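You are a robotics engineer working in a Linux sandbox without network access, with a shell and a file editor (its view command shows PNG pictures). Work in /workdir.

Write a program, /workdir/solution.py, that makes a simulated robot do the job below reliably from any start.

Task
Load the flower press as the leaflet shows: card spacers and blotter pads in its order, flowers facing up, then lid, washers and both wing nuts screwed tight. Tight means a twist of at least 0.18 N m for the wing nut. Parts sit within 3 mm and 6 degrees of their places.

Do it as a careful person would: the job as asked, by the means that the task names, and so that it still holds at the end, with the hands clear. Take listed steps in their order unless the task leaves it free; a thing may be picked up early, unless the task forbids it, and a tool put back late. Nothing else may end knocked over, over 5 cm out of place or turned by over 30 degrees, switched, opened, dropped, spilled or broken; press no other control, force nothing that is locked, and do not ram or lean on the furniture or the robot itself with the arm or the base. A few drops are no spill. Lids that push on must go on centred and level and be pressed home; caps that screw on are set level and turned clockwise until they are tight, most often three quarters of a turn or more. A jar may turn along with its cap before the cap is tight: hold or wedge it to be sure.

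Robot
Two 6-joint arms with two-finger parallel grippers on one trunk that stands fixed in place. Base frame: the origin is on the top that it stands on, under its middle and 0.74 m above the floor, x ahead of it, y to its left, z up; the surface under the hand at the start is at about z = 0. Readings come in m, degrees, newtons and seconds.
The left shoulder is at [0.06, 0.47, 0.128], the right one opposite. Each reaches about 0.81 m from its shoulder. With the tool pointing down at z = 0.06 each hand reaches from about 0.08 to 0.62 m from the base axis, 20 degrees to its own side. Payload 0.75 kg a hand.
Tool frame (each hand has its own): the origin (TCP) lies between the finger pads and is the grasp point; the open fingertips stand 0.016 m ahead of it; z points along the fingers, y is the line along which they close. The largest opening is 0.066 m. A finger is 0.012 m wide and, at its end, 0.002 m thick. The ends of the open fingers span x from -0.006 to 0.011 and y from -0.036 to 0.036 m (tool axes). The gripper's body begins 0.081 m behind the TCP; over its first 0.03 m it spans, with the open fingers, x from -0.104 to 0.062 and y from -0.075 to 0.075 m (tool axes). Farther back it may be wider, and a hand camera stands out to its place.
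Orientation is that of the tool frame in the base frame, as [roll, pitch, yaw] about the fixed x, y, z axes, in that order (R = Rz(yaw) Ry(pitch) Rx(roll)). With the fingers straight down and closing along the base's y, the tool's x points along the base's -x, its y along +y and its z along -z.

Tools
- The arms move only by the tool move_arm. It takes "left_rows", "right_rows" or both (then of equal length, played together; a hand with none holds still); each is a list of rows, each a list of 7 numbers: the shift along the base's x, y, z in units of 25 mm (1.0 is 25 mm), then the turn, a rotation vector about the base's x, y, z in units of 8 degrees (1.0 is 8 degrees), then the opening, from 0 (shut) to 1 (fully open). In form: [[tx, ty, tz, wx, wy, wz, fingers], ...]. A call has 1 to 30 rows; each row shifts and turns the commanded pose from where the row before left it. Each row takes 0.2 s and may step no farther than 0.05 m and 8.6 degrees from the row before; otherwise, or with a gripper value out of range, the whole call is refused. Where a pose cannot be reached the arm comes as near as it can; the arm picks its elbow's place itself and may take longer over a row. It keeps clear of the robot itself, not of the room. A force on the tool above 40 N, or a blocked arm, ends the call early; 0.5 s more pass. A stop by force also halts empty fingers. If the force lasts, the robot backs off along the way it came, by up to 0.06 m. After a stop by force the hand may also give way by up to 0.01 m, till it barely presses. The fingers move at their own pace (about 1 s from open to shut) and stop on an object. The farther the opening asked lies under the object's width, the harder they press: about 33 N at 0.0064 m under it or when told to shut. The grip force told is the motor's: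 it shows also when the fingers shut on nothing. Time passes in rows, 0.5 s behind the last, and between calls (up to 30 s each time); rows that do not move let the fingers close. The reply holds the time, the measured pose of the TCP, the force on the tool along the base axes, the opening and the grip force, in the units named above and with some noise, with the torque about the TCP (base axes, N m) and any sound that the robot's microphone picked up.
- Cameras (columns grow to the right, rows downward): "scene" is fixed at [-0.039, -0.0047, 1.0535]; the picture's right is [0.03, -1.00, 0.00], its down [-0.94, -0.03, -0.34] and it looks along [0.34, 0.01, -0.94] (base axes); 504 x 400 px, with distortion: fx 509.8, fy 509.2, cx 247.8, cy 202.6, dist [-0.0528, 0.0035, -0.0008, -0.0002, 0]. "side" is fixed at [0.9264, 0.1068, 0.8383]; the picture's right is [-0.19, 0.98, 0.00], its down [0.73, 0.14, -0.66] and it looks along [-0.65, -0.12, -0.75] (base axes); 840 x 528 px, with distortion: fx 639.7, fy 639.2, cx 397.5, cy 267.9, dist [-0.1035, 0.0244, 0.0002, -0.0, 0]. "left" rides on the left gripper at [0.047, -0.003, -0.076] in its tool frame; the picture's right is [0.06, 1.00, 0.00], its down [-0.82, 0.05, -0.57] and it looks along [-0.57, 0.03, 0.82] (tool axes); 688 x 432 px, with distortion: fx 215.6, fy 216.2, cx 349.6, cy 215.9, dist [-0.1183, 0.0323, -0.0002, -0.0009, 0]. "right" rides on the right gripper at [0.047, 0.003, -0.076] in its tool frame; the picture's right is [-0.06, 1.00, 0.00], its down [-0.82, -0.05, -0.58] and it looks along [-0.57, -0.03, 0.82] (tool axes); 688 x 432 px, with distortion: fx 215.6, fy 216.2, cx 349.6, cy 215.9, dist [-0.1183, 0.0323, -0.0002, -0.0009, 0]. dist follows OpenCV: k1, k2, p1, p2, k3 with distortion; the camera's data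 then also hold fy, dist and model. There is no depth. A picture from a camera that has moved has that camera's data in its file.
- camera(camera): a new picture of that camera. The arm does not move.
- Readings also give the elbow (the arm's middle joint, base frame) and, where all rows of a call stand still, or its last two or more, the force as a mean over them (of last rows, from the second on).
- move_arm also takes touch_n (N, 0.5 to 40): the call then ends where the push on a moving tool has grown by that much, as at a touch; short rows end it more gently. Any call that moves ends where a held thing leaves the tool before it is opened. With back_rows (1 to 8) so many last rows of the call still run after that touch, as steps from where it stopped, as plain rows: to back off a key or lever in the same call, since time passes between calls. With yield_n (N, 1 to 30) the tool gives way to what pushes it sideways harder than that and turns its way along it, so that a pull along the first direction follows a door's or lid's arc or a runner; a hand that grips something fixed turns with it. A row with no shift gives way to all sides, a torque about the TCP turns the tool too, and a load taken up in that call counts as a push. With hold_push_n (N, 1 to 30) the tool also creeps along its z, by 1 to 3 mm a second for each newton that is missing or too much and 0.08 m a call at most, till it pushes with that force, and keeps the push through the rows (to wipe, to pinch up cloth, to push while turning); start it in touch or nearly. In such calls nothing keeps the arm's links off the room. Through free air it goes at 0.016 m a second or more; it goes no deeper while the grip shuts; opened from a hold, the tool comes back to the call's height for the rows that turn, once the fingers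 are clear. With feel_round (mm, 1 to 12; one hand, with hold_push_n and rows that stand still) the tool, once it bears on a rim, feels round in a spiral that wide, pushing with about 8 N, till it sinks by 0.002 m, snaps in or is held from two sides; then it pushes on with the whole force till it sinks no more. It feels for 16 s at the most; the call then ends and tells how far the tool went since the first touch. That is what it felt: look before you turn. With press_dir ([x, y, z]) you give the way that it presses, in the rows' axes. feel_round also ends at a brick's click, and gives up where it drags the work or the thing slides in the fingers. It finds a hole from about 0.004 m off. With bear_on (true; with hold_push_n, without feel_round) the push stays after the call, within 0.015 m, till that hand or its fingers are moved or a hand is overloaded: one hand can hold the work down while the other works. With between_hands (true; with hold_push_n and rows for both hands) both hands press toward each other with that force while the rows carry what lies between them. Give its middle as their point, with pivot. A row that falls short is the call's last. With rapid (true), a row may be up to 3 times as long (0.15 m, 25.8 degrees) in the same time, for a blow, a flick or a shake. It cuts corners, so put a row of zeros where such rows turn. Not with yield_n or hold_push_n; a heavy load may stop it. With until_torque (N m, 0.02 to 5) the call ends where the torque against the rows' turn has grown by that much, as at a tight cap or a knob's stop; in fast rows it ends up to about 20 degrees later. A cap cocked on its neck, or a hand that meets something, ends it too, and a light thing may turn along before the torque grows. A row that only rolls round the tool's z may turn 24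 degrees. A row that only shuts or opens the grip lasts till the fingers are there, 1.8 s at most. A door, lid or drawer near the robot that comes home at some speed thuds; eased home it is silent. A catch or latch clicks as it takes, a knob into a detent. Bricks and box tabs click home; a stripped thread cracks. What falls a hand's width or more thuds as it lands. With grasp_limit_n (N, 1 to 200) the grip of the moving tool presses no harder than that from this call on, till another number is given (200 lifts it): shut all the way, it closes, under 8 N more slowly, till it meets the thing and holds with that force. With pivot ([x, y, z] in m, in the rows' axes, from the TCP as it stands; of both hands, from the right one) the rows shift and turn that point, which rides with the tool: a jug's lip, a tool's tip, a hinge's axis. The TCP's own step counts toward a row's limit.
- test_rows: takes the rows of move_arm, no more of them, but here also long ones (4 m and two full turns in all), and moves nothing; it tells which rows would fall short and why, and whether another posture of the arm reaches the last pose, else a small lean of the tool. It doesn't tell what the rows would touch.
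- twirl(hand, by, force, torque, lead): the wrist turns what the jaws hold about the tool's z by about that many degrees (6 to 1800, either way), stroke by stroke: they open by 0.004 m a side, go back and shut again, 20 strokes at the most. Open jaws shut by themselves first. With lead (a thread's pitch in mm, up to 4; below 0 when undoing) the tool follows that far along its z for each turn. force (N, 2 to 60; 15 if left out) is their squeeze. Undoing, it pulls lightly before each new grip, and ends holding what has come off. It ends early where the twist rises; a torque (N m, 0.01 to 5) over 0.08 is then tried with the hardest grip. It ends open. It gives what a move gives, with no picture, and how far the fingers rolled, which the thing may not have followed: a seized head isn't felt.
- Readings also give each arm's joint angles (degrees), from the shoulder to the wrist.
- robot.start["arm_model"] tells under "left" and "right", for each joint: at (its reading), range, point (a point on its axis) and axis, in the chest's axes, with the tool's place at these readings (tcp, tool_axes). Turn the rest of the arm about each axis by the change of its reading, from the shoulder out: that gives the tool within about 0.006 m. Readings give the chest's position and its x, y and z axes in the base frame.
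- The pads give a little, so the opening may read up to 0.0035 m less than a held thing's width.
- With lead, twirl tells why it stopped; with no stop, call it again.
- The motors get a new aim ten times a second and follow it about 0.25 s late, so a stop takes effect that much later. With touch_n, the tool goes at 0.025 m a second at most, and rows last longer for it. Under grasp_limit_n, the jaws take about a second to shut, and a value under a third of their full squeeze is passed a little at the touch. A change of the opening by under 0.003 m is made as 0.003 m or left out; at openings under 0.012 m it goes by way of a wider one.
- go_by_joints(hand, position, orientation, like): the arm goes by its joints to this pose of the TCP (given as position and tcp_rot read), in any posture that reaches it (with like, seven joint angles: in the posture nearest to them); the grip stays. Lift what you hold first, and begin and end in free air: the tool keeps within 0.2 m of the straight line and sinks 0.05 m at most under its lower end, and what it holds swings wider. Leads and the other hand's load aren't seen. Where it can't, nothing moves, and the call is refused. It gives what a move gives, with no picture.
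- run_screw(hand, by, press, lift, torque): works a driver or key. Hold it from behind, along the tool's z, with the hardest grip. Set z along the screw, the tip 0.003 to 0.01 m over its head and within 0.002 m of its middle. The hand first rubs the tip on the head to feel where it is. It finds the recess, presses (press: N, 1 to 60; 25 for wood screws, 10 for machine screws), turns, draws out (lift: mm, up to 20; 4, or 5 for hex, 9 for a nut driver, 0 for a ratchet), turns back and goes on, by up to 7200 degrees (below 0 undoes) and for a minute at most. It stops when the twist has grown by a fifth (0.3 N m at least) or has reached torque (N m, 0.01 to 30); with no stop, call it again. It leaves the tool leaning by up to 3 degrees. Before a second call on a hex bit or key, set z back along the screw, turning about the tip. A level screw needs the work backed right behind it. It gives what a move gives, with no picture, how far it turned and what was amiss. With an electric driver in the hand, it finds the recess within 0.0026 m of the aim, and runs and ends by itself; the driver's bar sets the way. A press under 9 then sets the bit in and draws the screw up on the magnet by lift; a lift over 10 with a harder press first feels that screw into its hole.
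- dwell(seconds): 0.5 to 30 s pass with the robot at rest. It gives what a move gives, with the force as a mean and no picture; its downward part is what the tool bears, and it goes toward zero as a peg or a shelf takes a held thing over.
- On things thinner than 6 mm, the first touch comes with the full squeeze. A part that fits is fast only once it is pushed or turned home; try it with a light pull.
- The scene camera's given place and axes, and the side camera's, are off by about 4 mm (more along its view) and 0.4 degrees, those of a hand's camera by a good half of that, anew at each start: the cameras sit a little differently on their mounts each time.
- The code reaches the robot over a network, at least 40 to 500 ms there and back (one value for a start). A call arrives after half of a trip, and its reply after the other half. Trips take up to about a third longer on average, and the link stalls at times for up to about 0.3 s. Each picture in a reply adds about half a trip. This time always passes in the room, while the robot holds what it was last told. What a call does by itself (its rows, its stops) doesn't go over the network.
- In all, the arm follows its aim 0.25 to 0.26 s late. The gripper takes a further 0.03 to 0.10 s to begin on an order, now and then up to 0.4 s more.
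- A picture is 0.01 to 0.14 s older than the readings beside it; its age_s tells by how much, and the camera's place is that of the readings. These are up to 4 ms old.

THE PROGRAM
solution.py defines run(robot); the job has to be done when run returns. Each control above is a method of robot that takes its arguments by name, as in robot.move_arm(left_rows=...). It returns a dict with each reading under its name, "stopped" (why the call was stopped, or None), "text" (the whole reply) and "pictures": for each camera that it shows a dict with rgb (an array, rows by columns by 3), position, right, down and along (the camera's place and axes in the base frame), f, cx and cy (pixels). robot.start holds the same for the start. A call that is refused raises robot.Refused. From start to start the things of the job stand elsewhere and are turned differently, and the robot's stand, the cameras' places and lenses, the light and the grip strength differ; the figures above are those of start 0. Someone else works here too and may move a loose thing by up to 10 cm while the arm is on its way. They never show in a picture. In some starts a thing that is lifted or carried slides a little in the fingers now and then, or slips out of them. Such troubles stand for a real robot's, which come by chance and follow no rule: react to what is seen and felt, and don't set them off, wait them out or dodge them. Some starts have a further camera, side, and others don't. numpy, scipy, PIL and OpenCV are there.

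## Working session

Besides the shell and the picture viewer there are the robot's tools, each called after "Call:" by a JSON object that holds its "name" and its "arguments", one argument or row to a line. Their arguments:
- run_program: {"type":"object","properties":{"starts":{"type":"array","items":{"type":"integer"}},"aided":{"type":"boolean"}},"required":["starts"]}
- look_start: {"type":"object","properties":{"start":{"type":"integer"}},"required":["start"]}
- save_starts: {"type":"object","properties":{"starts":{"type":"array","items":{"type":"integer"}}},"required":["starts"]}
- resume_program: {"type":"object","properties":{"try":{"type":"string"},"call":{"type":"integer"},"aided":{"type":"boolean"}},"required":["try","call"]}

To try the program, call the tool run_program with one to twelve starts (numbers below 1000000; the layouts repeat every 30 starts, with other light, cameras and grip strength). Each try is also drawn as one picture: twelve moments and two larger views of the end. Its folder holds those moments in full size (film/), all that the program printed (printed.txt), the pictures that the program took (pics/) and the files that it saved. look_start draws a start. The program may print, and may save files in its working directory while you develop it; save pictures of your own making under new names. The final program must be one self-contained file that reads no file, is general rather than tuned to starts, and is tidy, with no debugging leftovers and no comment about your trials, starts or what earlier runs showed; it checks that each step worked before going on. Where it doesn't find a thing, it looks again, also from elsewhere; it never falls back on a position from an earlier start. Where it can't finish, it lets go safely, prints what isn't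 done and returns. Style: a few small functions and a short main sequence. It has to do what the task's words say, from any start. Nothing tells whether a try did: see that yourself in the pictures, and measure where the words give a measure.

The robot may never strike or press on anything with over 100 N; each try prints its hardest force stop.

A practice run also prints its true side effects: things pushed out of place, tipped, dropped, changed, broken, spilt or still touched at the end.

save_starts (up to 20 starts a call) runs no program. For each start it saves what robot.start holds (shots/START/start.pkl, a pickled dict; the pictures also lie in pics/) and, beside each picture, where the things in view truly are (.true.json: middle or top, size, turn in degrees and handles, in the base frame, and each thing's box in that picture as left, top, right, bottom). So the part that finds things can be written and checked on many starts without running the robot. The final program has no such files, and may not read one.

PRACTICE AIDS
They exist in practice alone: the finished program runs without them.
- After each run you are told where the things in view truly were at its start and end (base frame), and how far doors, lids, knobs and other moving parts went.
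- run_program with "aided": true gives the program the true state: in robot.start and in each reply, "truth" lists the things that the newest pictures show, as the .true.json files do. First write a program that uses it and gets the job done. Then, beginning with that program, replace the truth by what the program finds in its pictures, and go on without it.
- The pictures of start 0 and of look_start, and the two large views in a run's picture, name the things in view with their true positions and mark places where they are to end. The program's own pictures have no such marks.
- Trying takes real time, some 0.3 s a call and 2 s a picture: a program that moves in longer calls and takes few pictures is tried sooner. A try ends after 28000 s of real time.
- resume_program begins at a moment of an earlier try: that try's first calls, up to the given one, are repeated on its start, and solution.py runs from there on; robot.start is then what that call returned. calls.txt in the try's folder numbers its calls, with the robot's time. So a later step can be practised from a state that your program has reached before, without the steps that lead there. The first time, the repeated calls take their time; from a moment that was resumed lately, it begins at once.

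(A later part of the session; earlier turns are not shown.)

```bash
cd /workdir; cat src/h_nuts.py src/i_screw.py src/z_main.py; cat dev/common.py dev/full2.py build.py
```

```text
# ---------------------------------------------------------------- setting the nuts upright

def roughness(off, lean, toward):
    """How unsure a grasp is that is turned off the wing tips and leans toward a side of the hand."""
    return (abs(wrap(off, 90)) / 18 + 0.3 * (off % 180 == 0) + lean / 10
            + lean * abs(np.sin(np.radians(toward))) / 3)


ROUGH_GRASPS = sorted(((quarter + off, lean, toward) for quarter in range(0, 360, 90) for off in (0, -20, 20, 45)
                       for lean in (0, 8, 15, 22, 30) for toward in (0, 180, 30, 150, -30, -150)[:6 if lean else 1]),
                      key=lambda grasp: roughness(*grasp))


class HeldNut(Held):
    """A wing nut between the fingers."""

    def __init__(self, arm, where):
        self.arm, self.origin = arm, arm.tool()
        self.relative, self.bottom = inverse(arm.camera()) @ where, 0.0

    def measure(self, view):
        guess, axes = view.pose @ self.relative, self.arm.tool(view.q)[:3, :3]
        seen = [Silhouette(view, carry(guess, NUT_MIDDLE))]
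        best, fit = fit_nut(seen, guess, np.r_[0.002, 0.001, 0.0001, 0.004, 0.004, 0.1], axes=axes)
        log("in hand", fit, gap(best, guess) * 1e3)
        if fit < 0.8:
            pivot = pose(carry(guess, NUT_GRIP), axes)
            guesses = [pivot @ turn(Y, swing) @ turn(Z, spin) @ inverse(pivot) @ guess
                       for swing in range(-100, 101, 20) for spin in range(-45, 46, 15)]
            for T in sorted(guesses, key=lambda T: -seen[0].overlap(T))[:3]:
                other, other_fit = fit_nut(seen, T, np.r_[0.004, 0.002, 0.001, 0.2, 0.2, 0.2], axes=axes)
                log("in hand, wider", other_fit, gap(other, guess) * 1e3)
                if other_fit > fit + 0.04:
                    best, fit = other, other_fit
        if fit > 0.65:
            self.relative = inverse(view.pose) @ best
        view.hide(carry(view.pose @ self.relative, NUT_POINTS))
        return fit > 0.65


def look_for_nuts(world, arm):
    """Take a picture and note where it shows loose nuts."""
    view = world.look(arm)
    hide_kit(world, view, world.fastened)
    for place, area in brass_spots(world, view):
        others = [known for known in world.nuts if np.linalg.norm(known[:2] - place[:2]) > 0.018]
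        if area > 2e-4 or len(others) == len(world.nuts):
            world.nuts = others + [place]
    log("nuts", [p * 1e3 for p in world.nuts])
    return view


def nuts_apart_from(world, place):
    return [other for other in world.nuts if np.linalg.norm(other[:2] - place[:2]) > 0.018]


def seek_nuts(world):
    """Look from one place after another till the loose nuts are known, or at least one."""
    for lookouts in (NUT_LOOKOUTS[:2], NUT_LOOKOUTS[2:]):
        for arm, lookout in product((world.busy, world.arm(-world.busy.side)), lookouts):
            if len(world.nuts) + len(world.fastened) < 2 and visit(world, arm, lookout):
                look_for_nuts(world, arm)
    if not world.nuts:
        raise Failed("no wing nut is to be seen")


def next_nut(world, side):
    """The place of the nut to be used next: one on the lid, else the one nearest to this side."""
    seek_nuts(world)
    return max(world.nuts, key=lambda place: (place[2] > world.top(), place[1] * side))


def nut_grasps(arm, nut, level):
    """Tool poses on a nut, best first: by the wing tips so that it can be set upright, or anyhow."""
    wings, grip = nut[:3, 0], carry(nut, NUT_GRIP)
    yaw = heading(wings) + 90
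    tips = np.array([[PAD_MIDDLE + x, y, FINGERTIP] for x in (-0.0055, 0.0055) for y in (-0.02, 0.02)])

    def lowered(T):
        T = T @ pose([-0.001, 0, 0.002 - FINGERTIP])
        return shifted(T, (level - carry(T, tips)[:, 2].min()) * Z)

    if slant(nut) < 20:
        yaw = heading(grip - arm.points[0]) + 60
        yaw += wrap(heading(wings) + 90 - yaw, 180)
        for flip in (0, 180):
            yield downward(grip, yaw + flip) @ pose([-0.001, 0, 0.007 - FINGERTIP])
    else:
        yaw += 180 * (abs(wrap(yaw - heading(nut[:3, 2]))) > 90)
        rise = np.degrees(np.arcsin(wings[2])) * np.sign(wings @ downward(grip, yaw)[:3, 1])
        for lean in np.arange(np.clip(slant(nut) - 90, 0, 20), slant(nut) - 108, -4):
            yield lowered(downward(grip, yaw, 0) @ turn(X, np.clip(rise, -15, 15) - rise) @ turn(Y, lean))
    for off, lean, toward in ROUGH_GRASPS:
        T = turn(carry(turn(Z, yaw + off + toward), Y), lean) @ downward((0, 0, 0), yaw + off)
        T[:3, 3] = carry(nut, NUT_GRIP if off % 180 == 0 else 0.006 * Z)
        across = carry(inverse(T) @ nut, NUT_POINTS)[:, 1]
        yield lowered(T @ pose((across.max() + across.min()) / 2 * Y))


def nut_grasp(world, arm, nut):
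    """The best grasp that the hand has room and reach for, with the opening for it."""
    middle = carry(nut, NUT_MIDDLE)
    blocks = obstacles(world, nuts_apart_from(world, middle))
    for T in nut_grasps(arm, nut, ground(world, middle)):
        opening = np.ptp(carry(inverse(T) @ nut, NUT_POINTS)[:, 1]) + 0.009
        if clear(blocks, T, hand_points(opening)) and arm.reaches(at_height(T, TRAVEL), T):
            return T, opening
    raise Failed("there is no room to grasp a wing nut")


def lookout_on(arm, place):
    """A pose from which the hand's camera looks down on place."""
    away = unit((np.array([0.33, 0.25 * arm.side, 0]) - place) * [1, 1, 0])
    for distance, tilt in ((0.0, 10), (0.03, 16), (0.06, 22), (0.09, 22)):
        for yaw in (0, 50, -50):
            T = downward(np.r_[place[:2], TRAVEL + 0.005] + distance * away, heading(away) + yaw, tilt)
            q = arm.solve(T)
            if q is not None and q[2] < np.radians(140):
                return T
    raise Failed(f"the {arm.name} hand cannot look at {place.round(3)}")


def pick_nut(world, arm, place):
    """Take the nut that lies at about this place."""
    take_turn(world, arm)
    world.nuts = nuts_apart_from(world, place)
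    travel(arm, lookout_on(arm, place), opening=FULL_OPENING)
    views, nut = [look_for_nuts(world, arm)], None
    near = [other for other in world.nuts if np.linalg.norm(other[:2] - place[:2]) < 0.03]
    if not near:
        raise Failed("the wing nut is not where it was")
    place = min(near, key=lambda other: np.linalg.norm(other - place))
    for height in (0.04, 0.014, None):
        nut, fit = locate_nut(world, views, place, nut)
        place = carry(nut, NUT_MIDDLE)
        log("nut", place * 1e3, "tilt", slant(nut), "axis", heading(nut[:3, 2]), "roll", np.degrees(np.arcsin(nut[2, 0])), "fit", fit, nutz())
        if fit < (0.6 if len(views) > 1 else 0.4):
            raise Failed("the wing nut cannot be made out")
        grasp, opening = nut_grasp(world, arm, nut)
        if height:
            travel(arm, at_height(grasp, min(grasp[2, 3] + height, TRAVEL)), opening=opening, speed=0.12)
            views.append(look_for_nuts(world, arm))
    log("grasp yaw", heading(grasp[:3, 1]) - 90, "lean", 180 - slant(grasp), "opening", opening)
    travel(arm, shifted(grasp, 0.006 * Z), opening=opening, speed=0.06)
    arm.settle(shifted(grasp, 0.006 * Z), within=(0.0012, 0.001, 1.0), tries=4)
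    arm.go(shifted(grasp, -0.0015 * (slant(nut) > 20) * Z), speed=0.03, learn=0)
    arm.grip(0.0)
    log("gripped nut", arm.width, gap(grasp, arm.tool()) * 1e3, arm.force)
    offset = carry(inverse(arm.tool()), carry(grasp, [0, 0, FINGERTIP]))[1]
    arm.held = HeldNut(arm, shifted(nut, -offset * arm.tool()[:3, 1]))
    world.nuts = nuts_apart_from(world, place)
    arm.go(shifted(arm.tool(), 0.02 * Z), at_height(arm.tool(), TRAVEL), speed=0.1, learn=0)
    check_hold(world, arm)
    log("holding", untwist(arm.held.frame())[:3] * 1e3, "tilt", 180 - slant(arm.held.frame()), nutz())


def over(held, rotation, spot):
    """The tool's pose with this rotation at which the held nut hangs just above spot."""
    nut = rotation @ held.frame()
    lowest = np.r_[carry(nut, NUT_MIDDLE)[:2], carry(nut, NUT_POINTS)[:, 2].min() - 0.001]
    return shifted(rotation, spot - lowest)


def lid_poses(world, arm, side):
    """Tool poses that set the held nut on the lid, so nearly upright that it falls on its base."""
    wings, _, axis = arm.held.frame()[:3, :3].T
    upright = np.degrees(np.arctan2(axis[0], -axis[2]))
    if abs(upright) > 30 and (abs(wings[1]) < 0.9 or arm.width < NUT_SPAN - 0.006):
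        return
    places = side * np.array([0.03, 0.022, 0.01, -0.025])
    tilts = np.clip(upright, -76, 66) - np.sign(upright) * np.arange(0, 15, 4)
    for along, tilt, yaw in product(places, tilts, (90, 40, 30, 50, 105)):
        spot = carry(at_height(world.studs.pose, world.top()), along * Y)
        T = over(arm.held, downward((0, 0, 0), -(yaw + 180 * (tilt > 0)) * arm.side, tilt), spot)
        if slant(T @ arm.held.frame()) < 32:
            yield T


def table_poses(world, arm):
    """Tool poses that lay the held nut on the open table, its wings toward the hand that is to take it."""
    taker = -arm.side if arm.side in world.fastened else arm.side
    places = (0.20, 0.13, 0.27) if taker == arm.side else (0.04, 0.0, -0.03)
    for direction, y in product((90, 45, 135, 0, -90), places):
        spot = np.array([world.middle[0] + BOARD_AHEAD - BOARD_SIZE[0] / 2 - 0.045, y * taker, 0])
        turned = turn(Z, direction * taker - heading(arm.held.pose()[:3, 2]))
        if all(np.linalg.norm(other[:2] - spot[:2]) > 0.06 for other in world.nuts):
            yield over(arm.held, turned @ pose(rotation=arm.tool()[:3, :3]), spot)


def set_nut_down(world, arm, side):
    """Set the held nut upright on the lid, or else lay it where it is easier to take."""
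    opening = max(arm.width + 0.012, 2 * np.abs(carry(arm.held.frame(), NUT_POINTS)[:, 1]).max() + 0.008)
    blocks, points = obstacles(world, world.nuts), np.r_[hand_points(opening), hand_points(arm.width)]
    for T in [*lid_poses(world, arm, side), *table_poses(world, arm)]:
        above = at_height(T, TRAVEL + 0.0007 * (180 - slant(T)))
        if clear(blocks, shifted(T, 0.002 * Z), points) and arm.reaches(above, T):
            break
    else:
        raise Failed("there is no room to put a wing nut down")
    spot = carry(T @ arm.held.frame(), NUT_MIDDLE) * [1, 1, 0]
    spot[2] = ground(world, spot)
    log("set down", spot * 1e3, "lean", 180 - slant(T), "nut", slant(T @ arm.held.frame()), np.degrees(arm.solve(T)))
    arm.go(above, speed=0.17)
    check_hold(world, arm)
    T = over(arm.held, pose(rotation=T[:3, :3]), spot)
    arm.go(shifted(T, 0.008 * Z), speed=0.08)
    arm.settle(shifted(T, 0.008 * Z), within=(0.002, 0.001, 1.5), tries=3)
    arm.go(shifted(T, -0.002 * Z), speed=0.02, learn=0)
    log("down", gap(T, arm.tool()) * 1e3, arm.force, slant(arm.held.pose()))
    world.nuts.append(spot + 0.007 * Z)
    let_go(arm, opening, above[2, 3])

# ---------------------------------------------------------------- screwing

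def is_upright(arm):
    """Whether the nut is held by its wing tips with its axis along the fingers."""
    frame = arm.held.frame()
    return slant(frame) > 174 and abs(frame[1, 0]) > 0.95 and arm.width > NUT_SPAN - 0.004


def start_nut(world, side):
    """Get a nut upright into this side's hand, by way of the lid, and turn it on to the thread."""
    own = world.arm(side)
    for _ in range(5):
        place = next_nut(world, side)
        arm = own if own.distance(place) < (0.57 if place[2] > world.top() else 0.53) else world.arm(-side)
        pick_nut(world, arm, place)
        if arm is own and is_upright(arm):
            yaw = heading(world.stud(side) - arm.points[0]) + 150
            set_on_stud(world, arm, side, lambda: downward((0, 0, 0), yaw), 0.0025)
            if not is_upright(arm):
                raise Failed("the wing nut has slid in the fingers")
            arm.held = None
            world.fastened.append(side)
            arm.roll(300, 15, 0.0)
            arm.grip(WIDE)
            return
        set_nut_down(world, arm, side)
    raise Failed("the wing nut does not come upright")


def nut_on_stud(world, arm, side):
    """The pose of the nut on this stud, seen from two sides, or from three if need be."""
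    world.renew_studs(world.top() + THICKNESS["washer"])
    silhouettes, spread = [], np.r_[0.0015, 0.0015, 0.003, 0.01, 0.01, 0.3]
    for yaw in (-30, 60, 15):
        axis = world.stud(side)
        travel(arm, downward(axis + 0.04 * Z, heading(axis - arm.points[0]) + yaw), opening=WIDE, speed=0.1)
        view = world.look(arm)
        hide_kit(world, view, [])
        silhouettes.append(Silhouette(view, axis + 0.004 * Z))
        if len(silhouettes) > 1:
            guesses = [pose(axis - depth * Z) @ turn(Z, spin) for depth in (0.003, 0.009) for spin in range(0, 180, 15)]
            nut, fit = fit_nut(silhouettes, max(guesses, key=lambda T: sum(s.overlap(T) for s in silhouettes)), spread)
            log("on stud", (nut[:3, 3] - axis) * 1e3, heading(nut[:3, 0]), "fit", fit, nutz())
            if fit > (0.7 if len(silhouettes) == 2 else 0.55):
                return nut
    world.fastened.remove(side)
    raise Failed("the wing nut has come off the stud")


def straddle(arm, nut):
    """Bring the open fingers down on either side of the wings; where the tool is to stay."""
    place = nut[:3, 3] + (0.005 + FINGERTIP) * Z
    yaw = heading(place - arm.points[0]) + 30
    goal = downward(place, yaw + wrap(heading(nut[:3, 0]) - yaw, 180))
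    arm.go(shifted(goal, 0.008 * Z), opening=WIDE, speed=0.05)
    arm.settle(goal, within=(0.0015, 0.0015, 1.0))
    arm.lead = np.zeros(6)
    arm.follow([arm.q])
    return place


def draw_tight(arm, idle):
    """Turn on in small steps to the stroke's end; the torque, once it stays well above what counts as tight."""
    torques = [0.0]
    while arm.wrist() < WRIST_END - 4 and len(torques) < 40:
        arm.roll(7, 4, NARROW)
        torques.append(arm.torque[2] - idle)
        if min(torques[-2:]) > TIGHT + 0.08:
            log("tight", np.array(torques))
            return np.mean(torques[-2:])
    log("not tight", np.array(torques))
    return None


def run_down(world, arm, place):
    """Push the wings round, half a turn a stroke, till the nut is tight; its torque.

    The fingers do not clamp the nut, so they cannot lift the press out of its holders.
    """
    idle, lowest = [WRIST_FRICTION], world.top() + THICKNESS["washer"] + 0.005 + FINGERTIP
    for _ in range(18):
        if arm.roll(WRIST_END - arm.wrist(), 22, NARROW, until_torque=0.1):
            log("seat", len(idle), arm.wrist(), (place - arm.tool()[:3, 3]) * 1e3, np.array(idle))
            torque = draw_tight(arm, np.median(idle))
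            if torque:
                arm.roll(-20, 10, WIDE)
                return torque
        else:
            idle.append(arm.torque[2])
        place[2] = max(place[2] - PITCH / 2, lowest)
        log("stroke", (place - arm.tool()[:3, 3]) * 1e3, arm.width, arm.torque)
        arm.roll(-180 - WING_PLAY, 22, WIDE, shift=0.5 * (place - arm.tool()[:3, 3]))
    raise Failed("the wing nut does not get tight")


def fasten_nut(world, side):
    """Screw a wing nut tight on the stud at this side."""
    arm = world.arm(side)
    if side not in world.fastened:
        start_nut(world, side)
    take_turn(world, arm)
    torque = run_down(world, arm, straddle(arm, nut_on_stud(world, arm, side)))
    let_go(arm, WIDE)
    arm.resync()
    if nut_on_stud(world, arm, side)[2, 3] > world.top() + THICKNESS["washer"] + 0.0045:
        raise Failed("the wing nut binds above its seat")
    world.tightened.append(side)
    print(f"The {arm.name} wing nut is tight at about {torque:.2f} N m.")


def nut_order(world):
    """The sides in the order in which they get their nuts.

    A hand sets a nut upright from its own end of the press, which has to be free for that.
    So the side that may need the other hand's help comes first.
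    """
    seek_nuts(world)
    first = 1 if sum(place[1] for place in world.nuts) < 0 else -1
    return first, -first


# ---------------------------------------------------------------- the job

def back_off(world, arm):
    """After a setback: put back what the hand holds, open and lift it, and look round."""
    held, arm.held = arm.held, None
    arm.rest()
    if held and arm.width > EMPTY:
        travel(arm, shifted(held.origin, 0.003 * Z), speed=0.1, learn=0)
    if arm.width > EMPTY:
        arm.grip(np.clip(arm.width + 0.012, 0.036, FULL_OPENING))
    arm.follow([np.clip(arm.q, JOINT_ROOM[:, 0] + 0.02, JOINT_ROOM[:, 1] - 0.02)])
    for height in (0.16, 0.14, TRAVEL):
        if arm.solve(at_height(arm.tool(), height), arm.q) is not None:
            arm.go(at_height(arm.tool(), height), speed=0.1, learn=0)
            break
    arm.resync()
    arm.grip(FULL_OPENING)
    if "washer" in to_be_fitted(world):
        world.look(arm, search=True)
    else:
        look_for_nuts(world, arm)


def persist(world, step, *arguments):
    """Do a step of the job, anew after each setback."""
    for attempt in range(TRIES):
        try:
            if attempt:
                back_off(world, world.busy)
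            return step(world, *arguments)
        except (Failed, world.robot.Refused) as trouble:
            log("SETBACK", step.__name__, arguments, trouble)
            reason = trouble
    raise reason


def to_be_fitted(world):
    parts = [NAMES[kind] for kind in (*ORDER, "washer", "washer")]
    return parts[len(world.stack[1:]):] + ["wing nut"] * (2 - len(world.tightened))


def load_press(world):
    persist(world, find_press)
    for kind in ORDER:
        persist(world, stack_plate, kind)
    for side in (world.busy.side, -world.busy.side):
        persist(world, stack_washer, side)
    for side in persist(world, nut_order):
        persist(world, fasten_nut, side)


def run(robot):
    world = World(robot)
    try:
        load_press(world)
        print("The press is loaded and screwed tight.")
    except (Failed, robot.Refused) as trouble:
        print(f"Not finished, as {trouble}. Not fitted or not tight: {', '.join(to_be_fitted(world))}.")
        with suppress(Failed, robot.Refused):
            back_off(world, world.busy)
    for arm in world.arms:
        with suppress(Failed, robot.Refused):
            park(arm)

# ---- development only
import pickle, time, base64, zlib, traceback
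np.set_printoptions(precision=2, suppress=True, linewidth=200)
NOW = {"t": 0.0, "truth": {}, "n": 0}
def log(*a):
    NOW.setdefault("log", []).append(" ".join(map(str, ["[%d %.0f]" % (NOW["n"], NOW["t"]), *[("%.4g" % x if isinstance(x, float) else x) for x in a]])))
class Spy:
    def __init__(self, robot):
        self.robot, self.start, self.Refused, self.calls = robot, robot.start, robot.Refused, []
        NOW["truth"] = robot.start.get("truth")
    def __getattr__(self, name):
        def call(**k):
            r = getattr(self.robot, name)(**k)
            NOW["n"] += 1
            NOW["t"] = r.get("time", NOW["t"])
            if r.get("truth"): NOW["truth"] = r["truth"]
            if r["stopped"]: log("STOP", name, r["stopped"])
            for key in r:
                if "sound" in key or "heard" in key: log("SOUND", r[key])
            NOW["reply"] = r
            self.calls.append((name, k, {a: b for a, b in r.items() if a != "pictures"}))
            return r
        return call
def truth(name):
    return [t for t in NOW["truth"] or [] if t["name"] == name]
def compare(world):
    out = []
    for p in world.present:
        c = carry(p.pose, [0, 0, -p.thickness / 2])
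        ts = [t for t in NOW["all"] if t["name"] != "flower press board"]
        t = min(ts, key=lambda t: np.linalg.norm(np.array(t["centre"][:2]) - c[:2]))
        out.append("%s%s" % (p.kind[:2], np.round((c - t["centre"]) * 1e3, 1)[:2]))
    log(len(out), " ".join(out))
def checkpoint(world, name):
    robots = world.robot
    world.robot = None
    for a in world.arms: a.robot = None
    classes = lambda o: o
    try:
        open("state_%s_%d.pkl" % (name, NOW["n"]), "wb").write(zlib.compress(pickle.dumps(flatten(world))))
    finally:
        world.robot = robots
        for a in world.arms: a.robot = robots
def flatten(o, memo=None):
    memo = {} if memo is None else memo
    if type(o).__module__ not in ("builtins", "numpy") and hasattr(o, "__dict__") and not isinstance(o, np.ndarray):
        if id(o) not in memo:
            memo[id(o)] = d = {"__c": type(o).__name__}
            d.update({k: flatten(v, memo) for k, v in o.__dict__.items() if k not in ("found", "residuals", "covariance")})
        return memo[id(o)]
    if isinstance(o, (list, tuple)): return type(o)(flatten(x, memo) for x in o)
    return o
def inflate(o, memo=None):
    memo = {} if memo is None else memo
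    if isinstance(o, dict) and "__c" in o:
        if id(o) not in memo:
            c = globals()[o["__c"]]
            memo[id(o)] = x = c.__new__(c)
            x.__dict__.update({k: inflate(v, memo) for k, v in o.items() if k != "__c"})
        return memo[id(o)]
    if isinstance(o, (list, tuple)): return type(o)(inflate(x, memo) for x in o)
    return o
def restore(robot):
    world = inflate(pickle.loads(zlib.decompress(base64.b64decode(STATE))))
    world.robot = robot
    for a in world.arms: a.robot = robot
    world.adjust(1)
    world.__dict__.setdefault("tightened", []); world.__dict__.setdefault("nuts", []); world.__dict__.setdefault("fastened", [])
    NOW["n"] = STATE_N
    return world
_look = World.look
def look(self, arm, search=False, **k):
    t = time.process_time()
    view = _look(self, arm, search, **k)
    NOW.setdefault("views", []).append((NOW["n"], arm.name, view.q, view.pose, view.board))
    if VERBOSE: log("look", arm.name, " ".join("%s:%.2f/%.0f" % (p.kind[:2], s.matched, s.misfit) for p, s in view.seen.items()), "%.1fs" % (time.process_time() - t))
    return view
World.look = look
VERBOSE = False
_persist = persist
def persist(world, step, *a):
    if step.__name__ != "stack_plate" or a[0] in ("yellow", "lid") or len(world.stack) == 1: checkpoint(world, step.__name__ + "_".join(map(str, a)))
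    log("STEP", step.__name__, a)
    NOW["world"] = world
    if world.stack and NOW["truth"]:
        b = truth("press base")
        if b: log("studs-base", (world.studs.pose[:2, 3] - b[0]["centre"][:2]) * 1e3, len(world.present), "cal", max(np.abs(x.calibration / Arm.SIGMA).max() for x in world.arms))
    return _persist(world, step, *a)
job = run
def run(robot):
    robot = Spy(robot)
    NOW["all"] = NOW["truth"]
    try:
        main(robot)
    except Exception:
        log(traceback.format_exc()); print(traceback.format_exc().splitlines()[-1])
    open("log.txt", "w").write("\n".join(NOW["log"]) + "\n")
    pickle.dump((robot.calls, NOW.get("views"), {k: v for k, v in robot.start.items() if k != "pictures"}), open("calls.pkl", "wb"))
def nutz():
    return [(x["centre"], x["yaw"], x["tilt"]) for x in truth("wing nut")]
def main(robot):
    job(robot)
    world = NOW["world"]
    if len(world.tightened) == 2:
        side = world.tightened[0]
        arm = world.arm(side)
        take_turn(world, arm)
        straddle(arm, nut_on_stud(world, arm, side))
        arm.roll(20, 10, NARROW)
        out = []
        for _ in range(16):
            arm.roll(3, 2, NARROW)
            out.append((round(arm.wrist()), round(float(arm.torque[2]), 2)))
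            if arm.torque[2] > 0.33: break
        log("RECHECK", out)
        arm.roll(-20, 10, WIDE)
        let_go(arm, WIDE)
        nut_on_stud(world, arm, side)
        park(arm)
import sys, glob, base64, re
s = "".join(open(f).read() for f in sorted(glob.glob("/workdir/src/*.py")))
if len(sys.argv) > 1:
    s += open("/workdir/dev/common.py").read() + "\n" + open(sys.argv[1]).read()
if len(sys.argv) > 2:
    s += "\nSTATE = %r\nSTATE_N = %s\n" % (base64.b64encode(open(sys.argv[2], "rb").read()).decode(), re.findall(r"(\d+)\.pkl", sys.argv[2])[0])
compile(s, "solution.py", "exec")
open("/workdir/solution.py", "w").write(s)
```

```bash
cd /workdir; sed -n '/nut_order/,$p' runs/021_start6/log.txt | cut -c1-260 | head -30; echo; sed -n '/nut_order/,/held/p' runs/021_start21/log.txt | cut -c1-260 | head -60; cat an/pics.py an/load.py
```

```text
[422 599] STEP nut_order ()
[422 599] studs-base [-2.79 -0.29] 4 cal 1.16
[425 605] nuts [array([ 255.16, -161.73,   19.  ]), array([211.72, -61.91,   7.  ])]
[425 605] STEP fasten_nut (1,)
[425 605] studs-base [-2.82 -0.3 ] 4 cal 1.16
[429 614] nuts [array([210.69, -61.03,   7.  ]), array([ 253.92, -159.92,   19.  ])]
[429 614] nut [212.62 -62.06   5.05] tilt 115.9 axis 1.081 roll 0.2443 fit 0.8297 [([0.26, -0.161, 0.017], 80.0, 115), ([0.215, -0.061, 0.005], 90.0, 115)]
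[429 614] SETBACK fasten_nut (1,) there is no room to grasp a wing nut
[437 624] nuts [array([210.65, -61.11,   7.  ]), array([ 253.92, -160.09,   19.  ])]
[440 628] nuts [array([210.72, -60.89,   7.  ]), array([ 253.93, -159.94,   19.  ])]
[440 628] nut [212.64 -61.86   5.15] tilt 116.4 axis 1.167 roll 0.3888 fit 0.8294 [([0.26, -0.161, 0.017], 80.0, 115), ([0.215, -0.061, 0.005], 90.0, 115)]
[440 628] SETBACK fasten_nut (1,) there is no room to grasp a wing nut
[448 637] nuts [array([211.13, -61.11,   7.  ]), array([ 254.28, -160.22,   19.  ])]
[451 640] nuts [array([210.66, -60.81,   7.  ]), array([ 253.78, -159.89,   19.  ])]
[451 640] nut [212.28 -61.85   6.72] tilt 102.1 axis 5.422 roll 14.97 fit 0.8242 [([0.26, -0.161, 0.017], 80.0, 115), ([0.215, -0.061, 0.005], 90.0, 115)]
[451 640] SETBACK fasten_nut (1,) there is no room to grasp a wing nut
[459 650] nuts [array([210.73, -60.92,   7.  ]), array([ 253.89, -160.07,   19.  ])]
[462 653] nuts [array([210.8 , -61.07,   7.  ]), array([ 253.9 , -160.09,   19.  ])]
[462 653] nut [212.63 -62.02   5.13] tilt 116.5 axis 1.475 roll 0.2235 fit 0.8287 [([0.26, -0.161, 0.017], 80.0, 115), ([0.215, -0.061, 0.005], 90.0, 115)]
[462 653] SETBACK fasten_nut (1,) there is no room to grasp a wing nut
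[470 662] nuts [array([210.82, -60.93,   7.  ]), array([ 254.11, -159.92,   19.  ])]
[473 666] nuts [array([210.76, -60.98,   7.  ]), array([ 254.17, -159.8 ,   19.  ])]
[473 666] nut [212.6  -61.73   4.99] tilt 115.7 axis 0.1342 roll 0.1342 fit 0.8212 [([0.26, -0.161, 0.017], 80.0, 115), ([0.215, -0.061, 0.005], 90.0, 115)]
[473 666] SETBACK fasten_nut (1,) there is no room to grasp a wing nut
[481 676] nuts [array([210.85, -60.97,   7.  ]), array([ 253.86, -160.48,   19.  ])]
[484 679] nuts [array([210.9 , -60.87,   7.  ]), array([ 254.01, -159.51,   19.  ])]
[484 679] nut [212.36 -61.89   6.62] tilt 101.4 axis 6.164 roll 14.91 fit 0.8109 [([0.26, -0.161, 0.017], 80.0, 115), ([0.215, -0.061, 0.005], 90.0, 115)]
[484 679] SETBACK fasten_nut (1,) there is no room to grasp a wing nut
[492 689] nuts [array([210.66, -61.04,   7.  ]), array([ 253.82, -160.32,   19.  ])]

[425 738] STEP nut_order ()
[425 738] studs-base [ 0.07 -1.2 ] 4 cal 1.648
[428 746] nuts [array([215.81,  51.19,   7.  ]), array([284.97, 159.33,  19.  ])]
[428 746] STEP fasten_nut (-1,)
[428 746] studs-base [ 0.07 -1.2 ] 4 cal 1.648
[431 750] nuts [array([217.21,  50.89,   7.  ]), array([287.56, 161.87,  19.  ])]
[431 750] nut [216.46  51.26   9.86] tilt 81.21 axis 67.39 roll -33.06 fit 0.8974 [([0.217, 0.053, 0.009], 152.0, 78), ([0.29, 0.165, 0.017], 76.0, 115)]
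[431 750] SETBACK fasten_nut (-1,) there is no room to grasp a wing nut
[439 762] nuts [array([217.22,  50.98,   7.  ]), array([287.56, 162.27,  19.  ])]
[442 767] nuts [array([217.14,  50.8 ,   7.  ]), array([287.06, 161.25,  19.  ])]
[442 767] nut [216.45  51.13   9.76] tilt 80.9 axis 67.85 roll -32.68 fit 0.878 [([0.217, 0.053, 0.009], 152.0, 78), ([0.29, 0.165, 0.017], 76.0, 115)]
[445 773] nuts [array([287.06, 161.25,  19.  ]), array([217.  ,  51.05,   7.  ])]
[445 773] nut [216.37  51.38   9.12] tilt 79.88 axis 67.54 roll -30.82 fit 0.8907 [([0.217, 0.053, 0.009], 152.0, 78), ([0.29, 0.165, 0.017], 76.0, 115)]
[448 778] nuts [array([287.06, 161.25,  19.  ]), array([217.55,  51.26,   7.  ])]
[448 778] nut [216.43  51.58   8.86] tilt 79.35 axis 67.73 roll -29.71 fit 0.8948 [([0.217, 0.053, 0.009], 152.0, 78), ([0.29, 0.165, 0.017], 76.0, 115)]
[448 778] SETBACK fasten_nut (-1,) there is no room to grasp a wing nut
[456 792] nuts [array([216.15,  50.91,   7.  ]), array([286.47, 162.35,  19.  ])]
[459 797] nuts [array([216.85,  50.93,   7.  ]), array([287.15, 161.7 ,  19.  ])]
[459 797] nut [216.35  51.25   9.96] tilt 81.18 axis 67.47 roll -33.54 fit 0.87 [([0.217, 0.053, 0.009], 152.0, 78), ([0.29, 0.165, 0.017], 76.0, 115)]
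[459 797] SETBACK fasten_nut (-1,) there is no room to grasp a wing nut
[467 809] nuts [array([217.43,  51.01,   7.  ]), array([287.62, 162.32,  19.  ])]
[470 813] nuts [array([216.86,  50.71,   7.  ]), array([287.01, 161.52,  19.  ])]
[470 813] nut [216.23  51.07   9.74] tilt 81.04 axis 66.56 roll -32.6 fit 0.887 [([0.217, 0.053, 0.009], 152.0, 78), ([0.29, 0.165, 0.017], 76.0, 115)]
[473 819] nuts [array([287.01, 161.52,  19.  ]), array([216.86,  51.28,   7.  ])]
[473 819] nut [216.22  51.5    9.07] tilt 80.17 axis 66.4 roll -30.2 fit 0.8957 [([0.217, 0.053, 0.009], 152.0, 78), ([0.29, 0.165, 0.017], 76.0, 115)]
[476 824] nuts [array([287.01, 161.52,  19.  ]), array([217.77,  51.26,   7.  ])]
[476 824] nut [216.36  51.63   8.92] tilt 79.78 axis 66.77 roll -29.44 fit 0.9017 [([0.217, 0.053, 0.009], 152.0, 78), ([0.29, 0.165, 0.017], 76.0, 115)]
[476 824] SETBACK fasten_nut (-1,) there is no room to grasp a wing nut
[484 838] nuts [array([216.56,  51.21,   7.  ]), array([286.46, 162.1 ,  19.  ])]
[487 843] nuts [array([216.97,  50.94,   7.  ]), array([287.03, 161.39,  19.  ])]
[487 843] nut [216.19  51.17   9.83] tilt 81.13 axis 66.65 roll -32.99 fit 0.8665 [([0.217, 0.053, 0.009], 152.0, 78), ([0.29, 0.165, 0.017], 76.0, 115)]
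[490 849] nuts [array([287.03, 161.39,  19.  ]), array([217.22,  51.08,   7.  ])]
[490 849] nut [216.19  51.44   9.37] tilt 80.27 axis 66.48 roll -31.66 fit 0.886 [([0.217, 0.053, 0.009], 152.0, 78), ([0.29, 0.165, 0.017], 76.0, 115)]
[493 854] nuts [array([287.03, 161.39,  19.  ]), array([217.46,  51.  ,   7.  ])]
[493 854] nut [216.27  51.56   8.98] tilt 79.51 axis 67.15 roll -30.43 fit 0.889 [([0.217, 0.053, 0.009], 152.0, 78), ([0.29, 0.165, 0.017], 76.0, 115)]
[493 854] grasp yaw 60.91 lean 15.43 opening 0.04223
[498 863] gripped nut 0.0113 [ 0.57  3.23 -5.5  18.44  3.95  2.12] [-1.3  0.3  8.3]
[501 867] in hand 0.7375 [ -1.11   0.31  -0.32  22.97 -14.8  -95.41]
[501 867] in hand, wider 0.8202 [   0.81    1.71   -4.71  316.17 -264.9    35.09]
[501 867] in hand, wider 0.8061 [   1.77    2.72   -6.56  435.35 -304.47   85.61]
[501 867] in hand, wider 0.828 [   0.59    1.78   -4.7   299.51 -309.     -1.09]
[501 867] holding [ 8.14  0.07 23.96] tilt 54.68 [([0.213, 0.048, 0.115], 111.0, 81), ([0.29, 0.165, 0.017], 76.0, 115)]
[502 867] set down [179.15 270.     0.  ] lean 16.03 nut 57.43 [ 71.8  -15.38 149.98 -22.75  38.55 165.83]
[505 874] in hand 0.643 [-0.13  0.2  -0.05 -2.48  0.51  9.63]
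[505 874] in hand, wider 0.8546 [   0.04   -0.6     0.34 -108.93 -511.77  -43.77]
[505 874] in hand, wider 0.8704 [  -0.57   -1.33    1.61 -160.61 -531.46  -95.59]
[505 874] in hand, wider 0.9256 [  -2.17   -2.95    5.25 -380.71 -607.08 -264.47]
[510 883] down [ 0.13  1.26  3.21 -0.47 -3.19  8.19] [-0.6 -0.6  1.2] 79.51
[515 892] nuts [array([179.15, 270.  ,   7.  ]), array([288.8 , 163.18,  19.  ]), array([164.63, 233.15,   7.  ])]
[515 892] nut [290.32 163.89  17.73] tilt 99.53 axis -18.55 roll -12.39 fit 0.8142 [([0.162, 0.235, 0.006], 145.0, 98), ([0.29, 0.165, 0.017], 76.0, 115)]
[518 899] nuts [array([179.15, 270.  ,   7.  ]), array([164.63, 233.15,   7.  ]), array([288.37, 164.28,  19.  ])]
[518 899] nut [290.35 163.87  16.74] tilt 114.3 axis -14.89 roll 0.001636 fit 0.8502 [([0.162, 0.235, 0.006], 145.0, 98), ([0.29, 0.165, 0.017], 76.0, 115)]
[521 904] nuts [array([179.15, 270.  ,   7.  ]), array([164.63, 233.15,   7.  ]), array([288.7 , 163.92,  19.  ])]
[521 904] nut [290.34 163.8   16.68] tilt 114.3 axis -14.77 roll -0.04302 fit 0.8674 [([0.162, 0.235, 0.006], 145.0, 98), ([0.29, 0.165, 0.017], 76.0, 115)]
[521 904] grasp yaw -14.75 lean 20 opening 0.0426
[526 914] gripped nut 0.0328 [-0.45 -1.21  0.4   2.27 -5.01 -6.21] [ 0.6 -0.7  4.9]
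[529 918] in hand 0.8955 [-0.41 -0.02  0.14 11.72 -2.9  32.81]
[529 918] holding [14.4  -0.07 12.74] tilt 94.09 [([0.162, 0.235, 0.006], 145.0, 98), ([0.289, 0.168, 0.116], 77.0, 114)]
[529 918] set down [330.34 -36.14  71.2 ] lean 72 nut 22.16 [  73.09   26.04  110.19 -125.64   38.51  142.23]
[533 928] in hand 0.9106 [  0.24   0.24   0.08  26.1  -21.64 -11.24]
exec(open('/workdir/an/load.py').read())
# pics.py crop(x0,y0,x1,y1)|full scale cols run:n,n,.. ...
box=[0,0,688,432] if sys.argv[1]=='full' else list(map(int,sys.argv[1].split(','))); s=float(sys.argv[2]); ims=[]
for spec in sys.argv[4:]:
    run,ns=spec.split(':'); m=viewmap('runs/'+run)
    if '-' in ns: a,b=map(int,ns.split('-')); ns=[n for n in m if a<=n<=b]
    else: ns=map(int,ns.split(','))
    for n in ns:
        im=np.array(Image.open(m[n][0]).convert('RGB'))[box[1]:box[3],box[0]:box[2]]
        im=cv2.resize(im,None,fx=s,fy=s,interpolation=cv2.INTER_CUBIC); cv2.putText(im,f'{run[9:]}:{n}',(2,12),0,.45,(255,0,255),1); ims.append(im)
sheet(ims,int(sys.argv[3]),'/workdir/m.png')
import pickle,sys,glob,json,zlib
from PIL import Image
exec(open('/workdir/solution.py').read())
def picture(f):
    d=json.load(open(f[:-4]+'.json')); d['rgb']=np.array(Image.open(f).convert('RGB')); return d
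def load_state(f):
    w=inflate(pickle.loads(zlib.decompress(open(f,'rb').read()))); w.adjust(1); return w
def load_views(run,w):
    calls,views,start=pickle.load(open(run+'/calls.pkl','rb'))
    files=[f for f in sorted(glob.glob(run+'/pics/*.png')) if not f.split('/')[-1].startswith('000') and ('left' in f or 'right' in f)]
    files=files[-len(views):]
    for f,(n,name,q,P,b) in zip(files,views):
        a=[a for a in w.arms if a.name==name][0]; a.q=q
        v=View(picture(f),a); v.file=f; v.n=n
        yield v
def cut(v,c,half,scale,draw=()):
    M=np.array([[scale,0,(half-c[0])*scale],[0,scale,(half-c[1])*scale]],float)
    im=cv2.warpAffine(v.image.astype(np.uint8),M,(2*half*scale,)*2,flags=cv2.INTER_CUBIC)
    for pts,col in draw:
        for p in np.reshape(pts,(-1,2)): cv2.circle(im,tuple(np.round(M@np.r_[p,1]).astype(int).tolist()),1,col,-1)
    cv2.putText(im,v.file.split('/')[-1][:5] if hasattr(v,'file') else '',(2,10),0,.35,(255,255,0))
    return im
def sheet(ims,cols,out):
    ims=ims+[np.zeros_like(ims[0])]*(-len(ims)%cols)
    Image.fromarray(np.vstack([np.hstack(ims[i:i+cols]) for i in range(0,len(ims),cols)])).save(out)
def viewmap(run):
    calls,views,start=pickle.load(open(run+'/calls.pkl','rb'))
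    files=[f for f in sorted(glob.glob(run+'/pics/*.png'),key=lambda f:int(f.split('/')[-1].split('_')[0])) if not f.split('/')[-1].startswith('000') and ('left' in f or 'right' in f)]
    return {v[0]:(f,*v[1:]) for f,v in zip(files[-len(views):],views)}
```

```bash
cd /workdir; cut -c1-240 runs/021_start8/log.txt | head -50
```

```text
[0 0] STEP find_press ()
[46 90] STEP stack_plate ('card',)
[46 90] studs-base [-4.69 -0.27] 14 cal 1.561
[46 90] grasp card right yaw -90.19 lean 20 [ 490.76 -343.76   29.41] 0.018
[55 104] gripped card 0.0468 33.3 [ 0.49 -1.23  1.52 -3.45  0.06 -2.73]
[59 111] SETBACK stack_plate ('card',) the right hand has lost its hold
[68 127] grasp card right yaw -90.13 lean 20 [ 336.72 -343.32   29.37] 0.018
[77 140] gripped card 0.0468 33 [ 0.91 -0.12  0.34 -0.87 -3.2  -3.51]
[81 147] SETBACK stack_plate ('card',) the right hand has lost its hold
[91 162] grasp card right yaw -90.13 lean 20 [ 259.77 -343.19   29.6 ] 0.018
[97 171] SETBACK stack_plate ('card',) the card spacer is not where it should be
[106 180] grasp card right yaw -90.13 lean 20 [ 259.58 -343.06   29.38] 0.018
[112 188] SETBACK stack_plate ('card',) the card spacer is not where it should be
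[121 198] grasp card right yaw -90.16 lean 20 [ 259.73 -343.11   29.44] 0.018
[130 211] gripped card 0.0468 32.8 [ 0.36 -0.12  0.42  0.41  0.04 -2.7 ]
[134 217] SETBACK stack_plate ('card',) the right hand has lost its hold
[144 233] grasp card right yaw -89.8 lean 20 [ 260.08 -342.95   29.36] 0.018
[153 246] gripped card 0.0468 33 [0.34 0.42 0.08 0.54 0.67 3.28]
[157 252] SETBACK stack_plate ('card',) the right hand has lost its hold
```

```bash
cd /workdir; python3 an/pics.py full 0.75 3 021_start8:40-100
```

```text
(no output)
```

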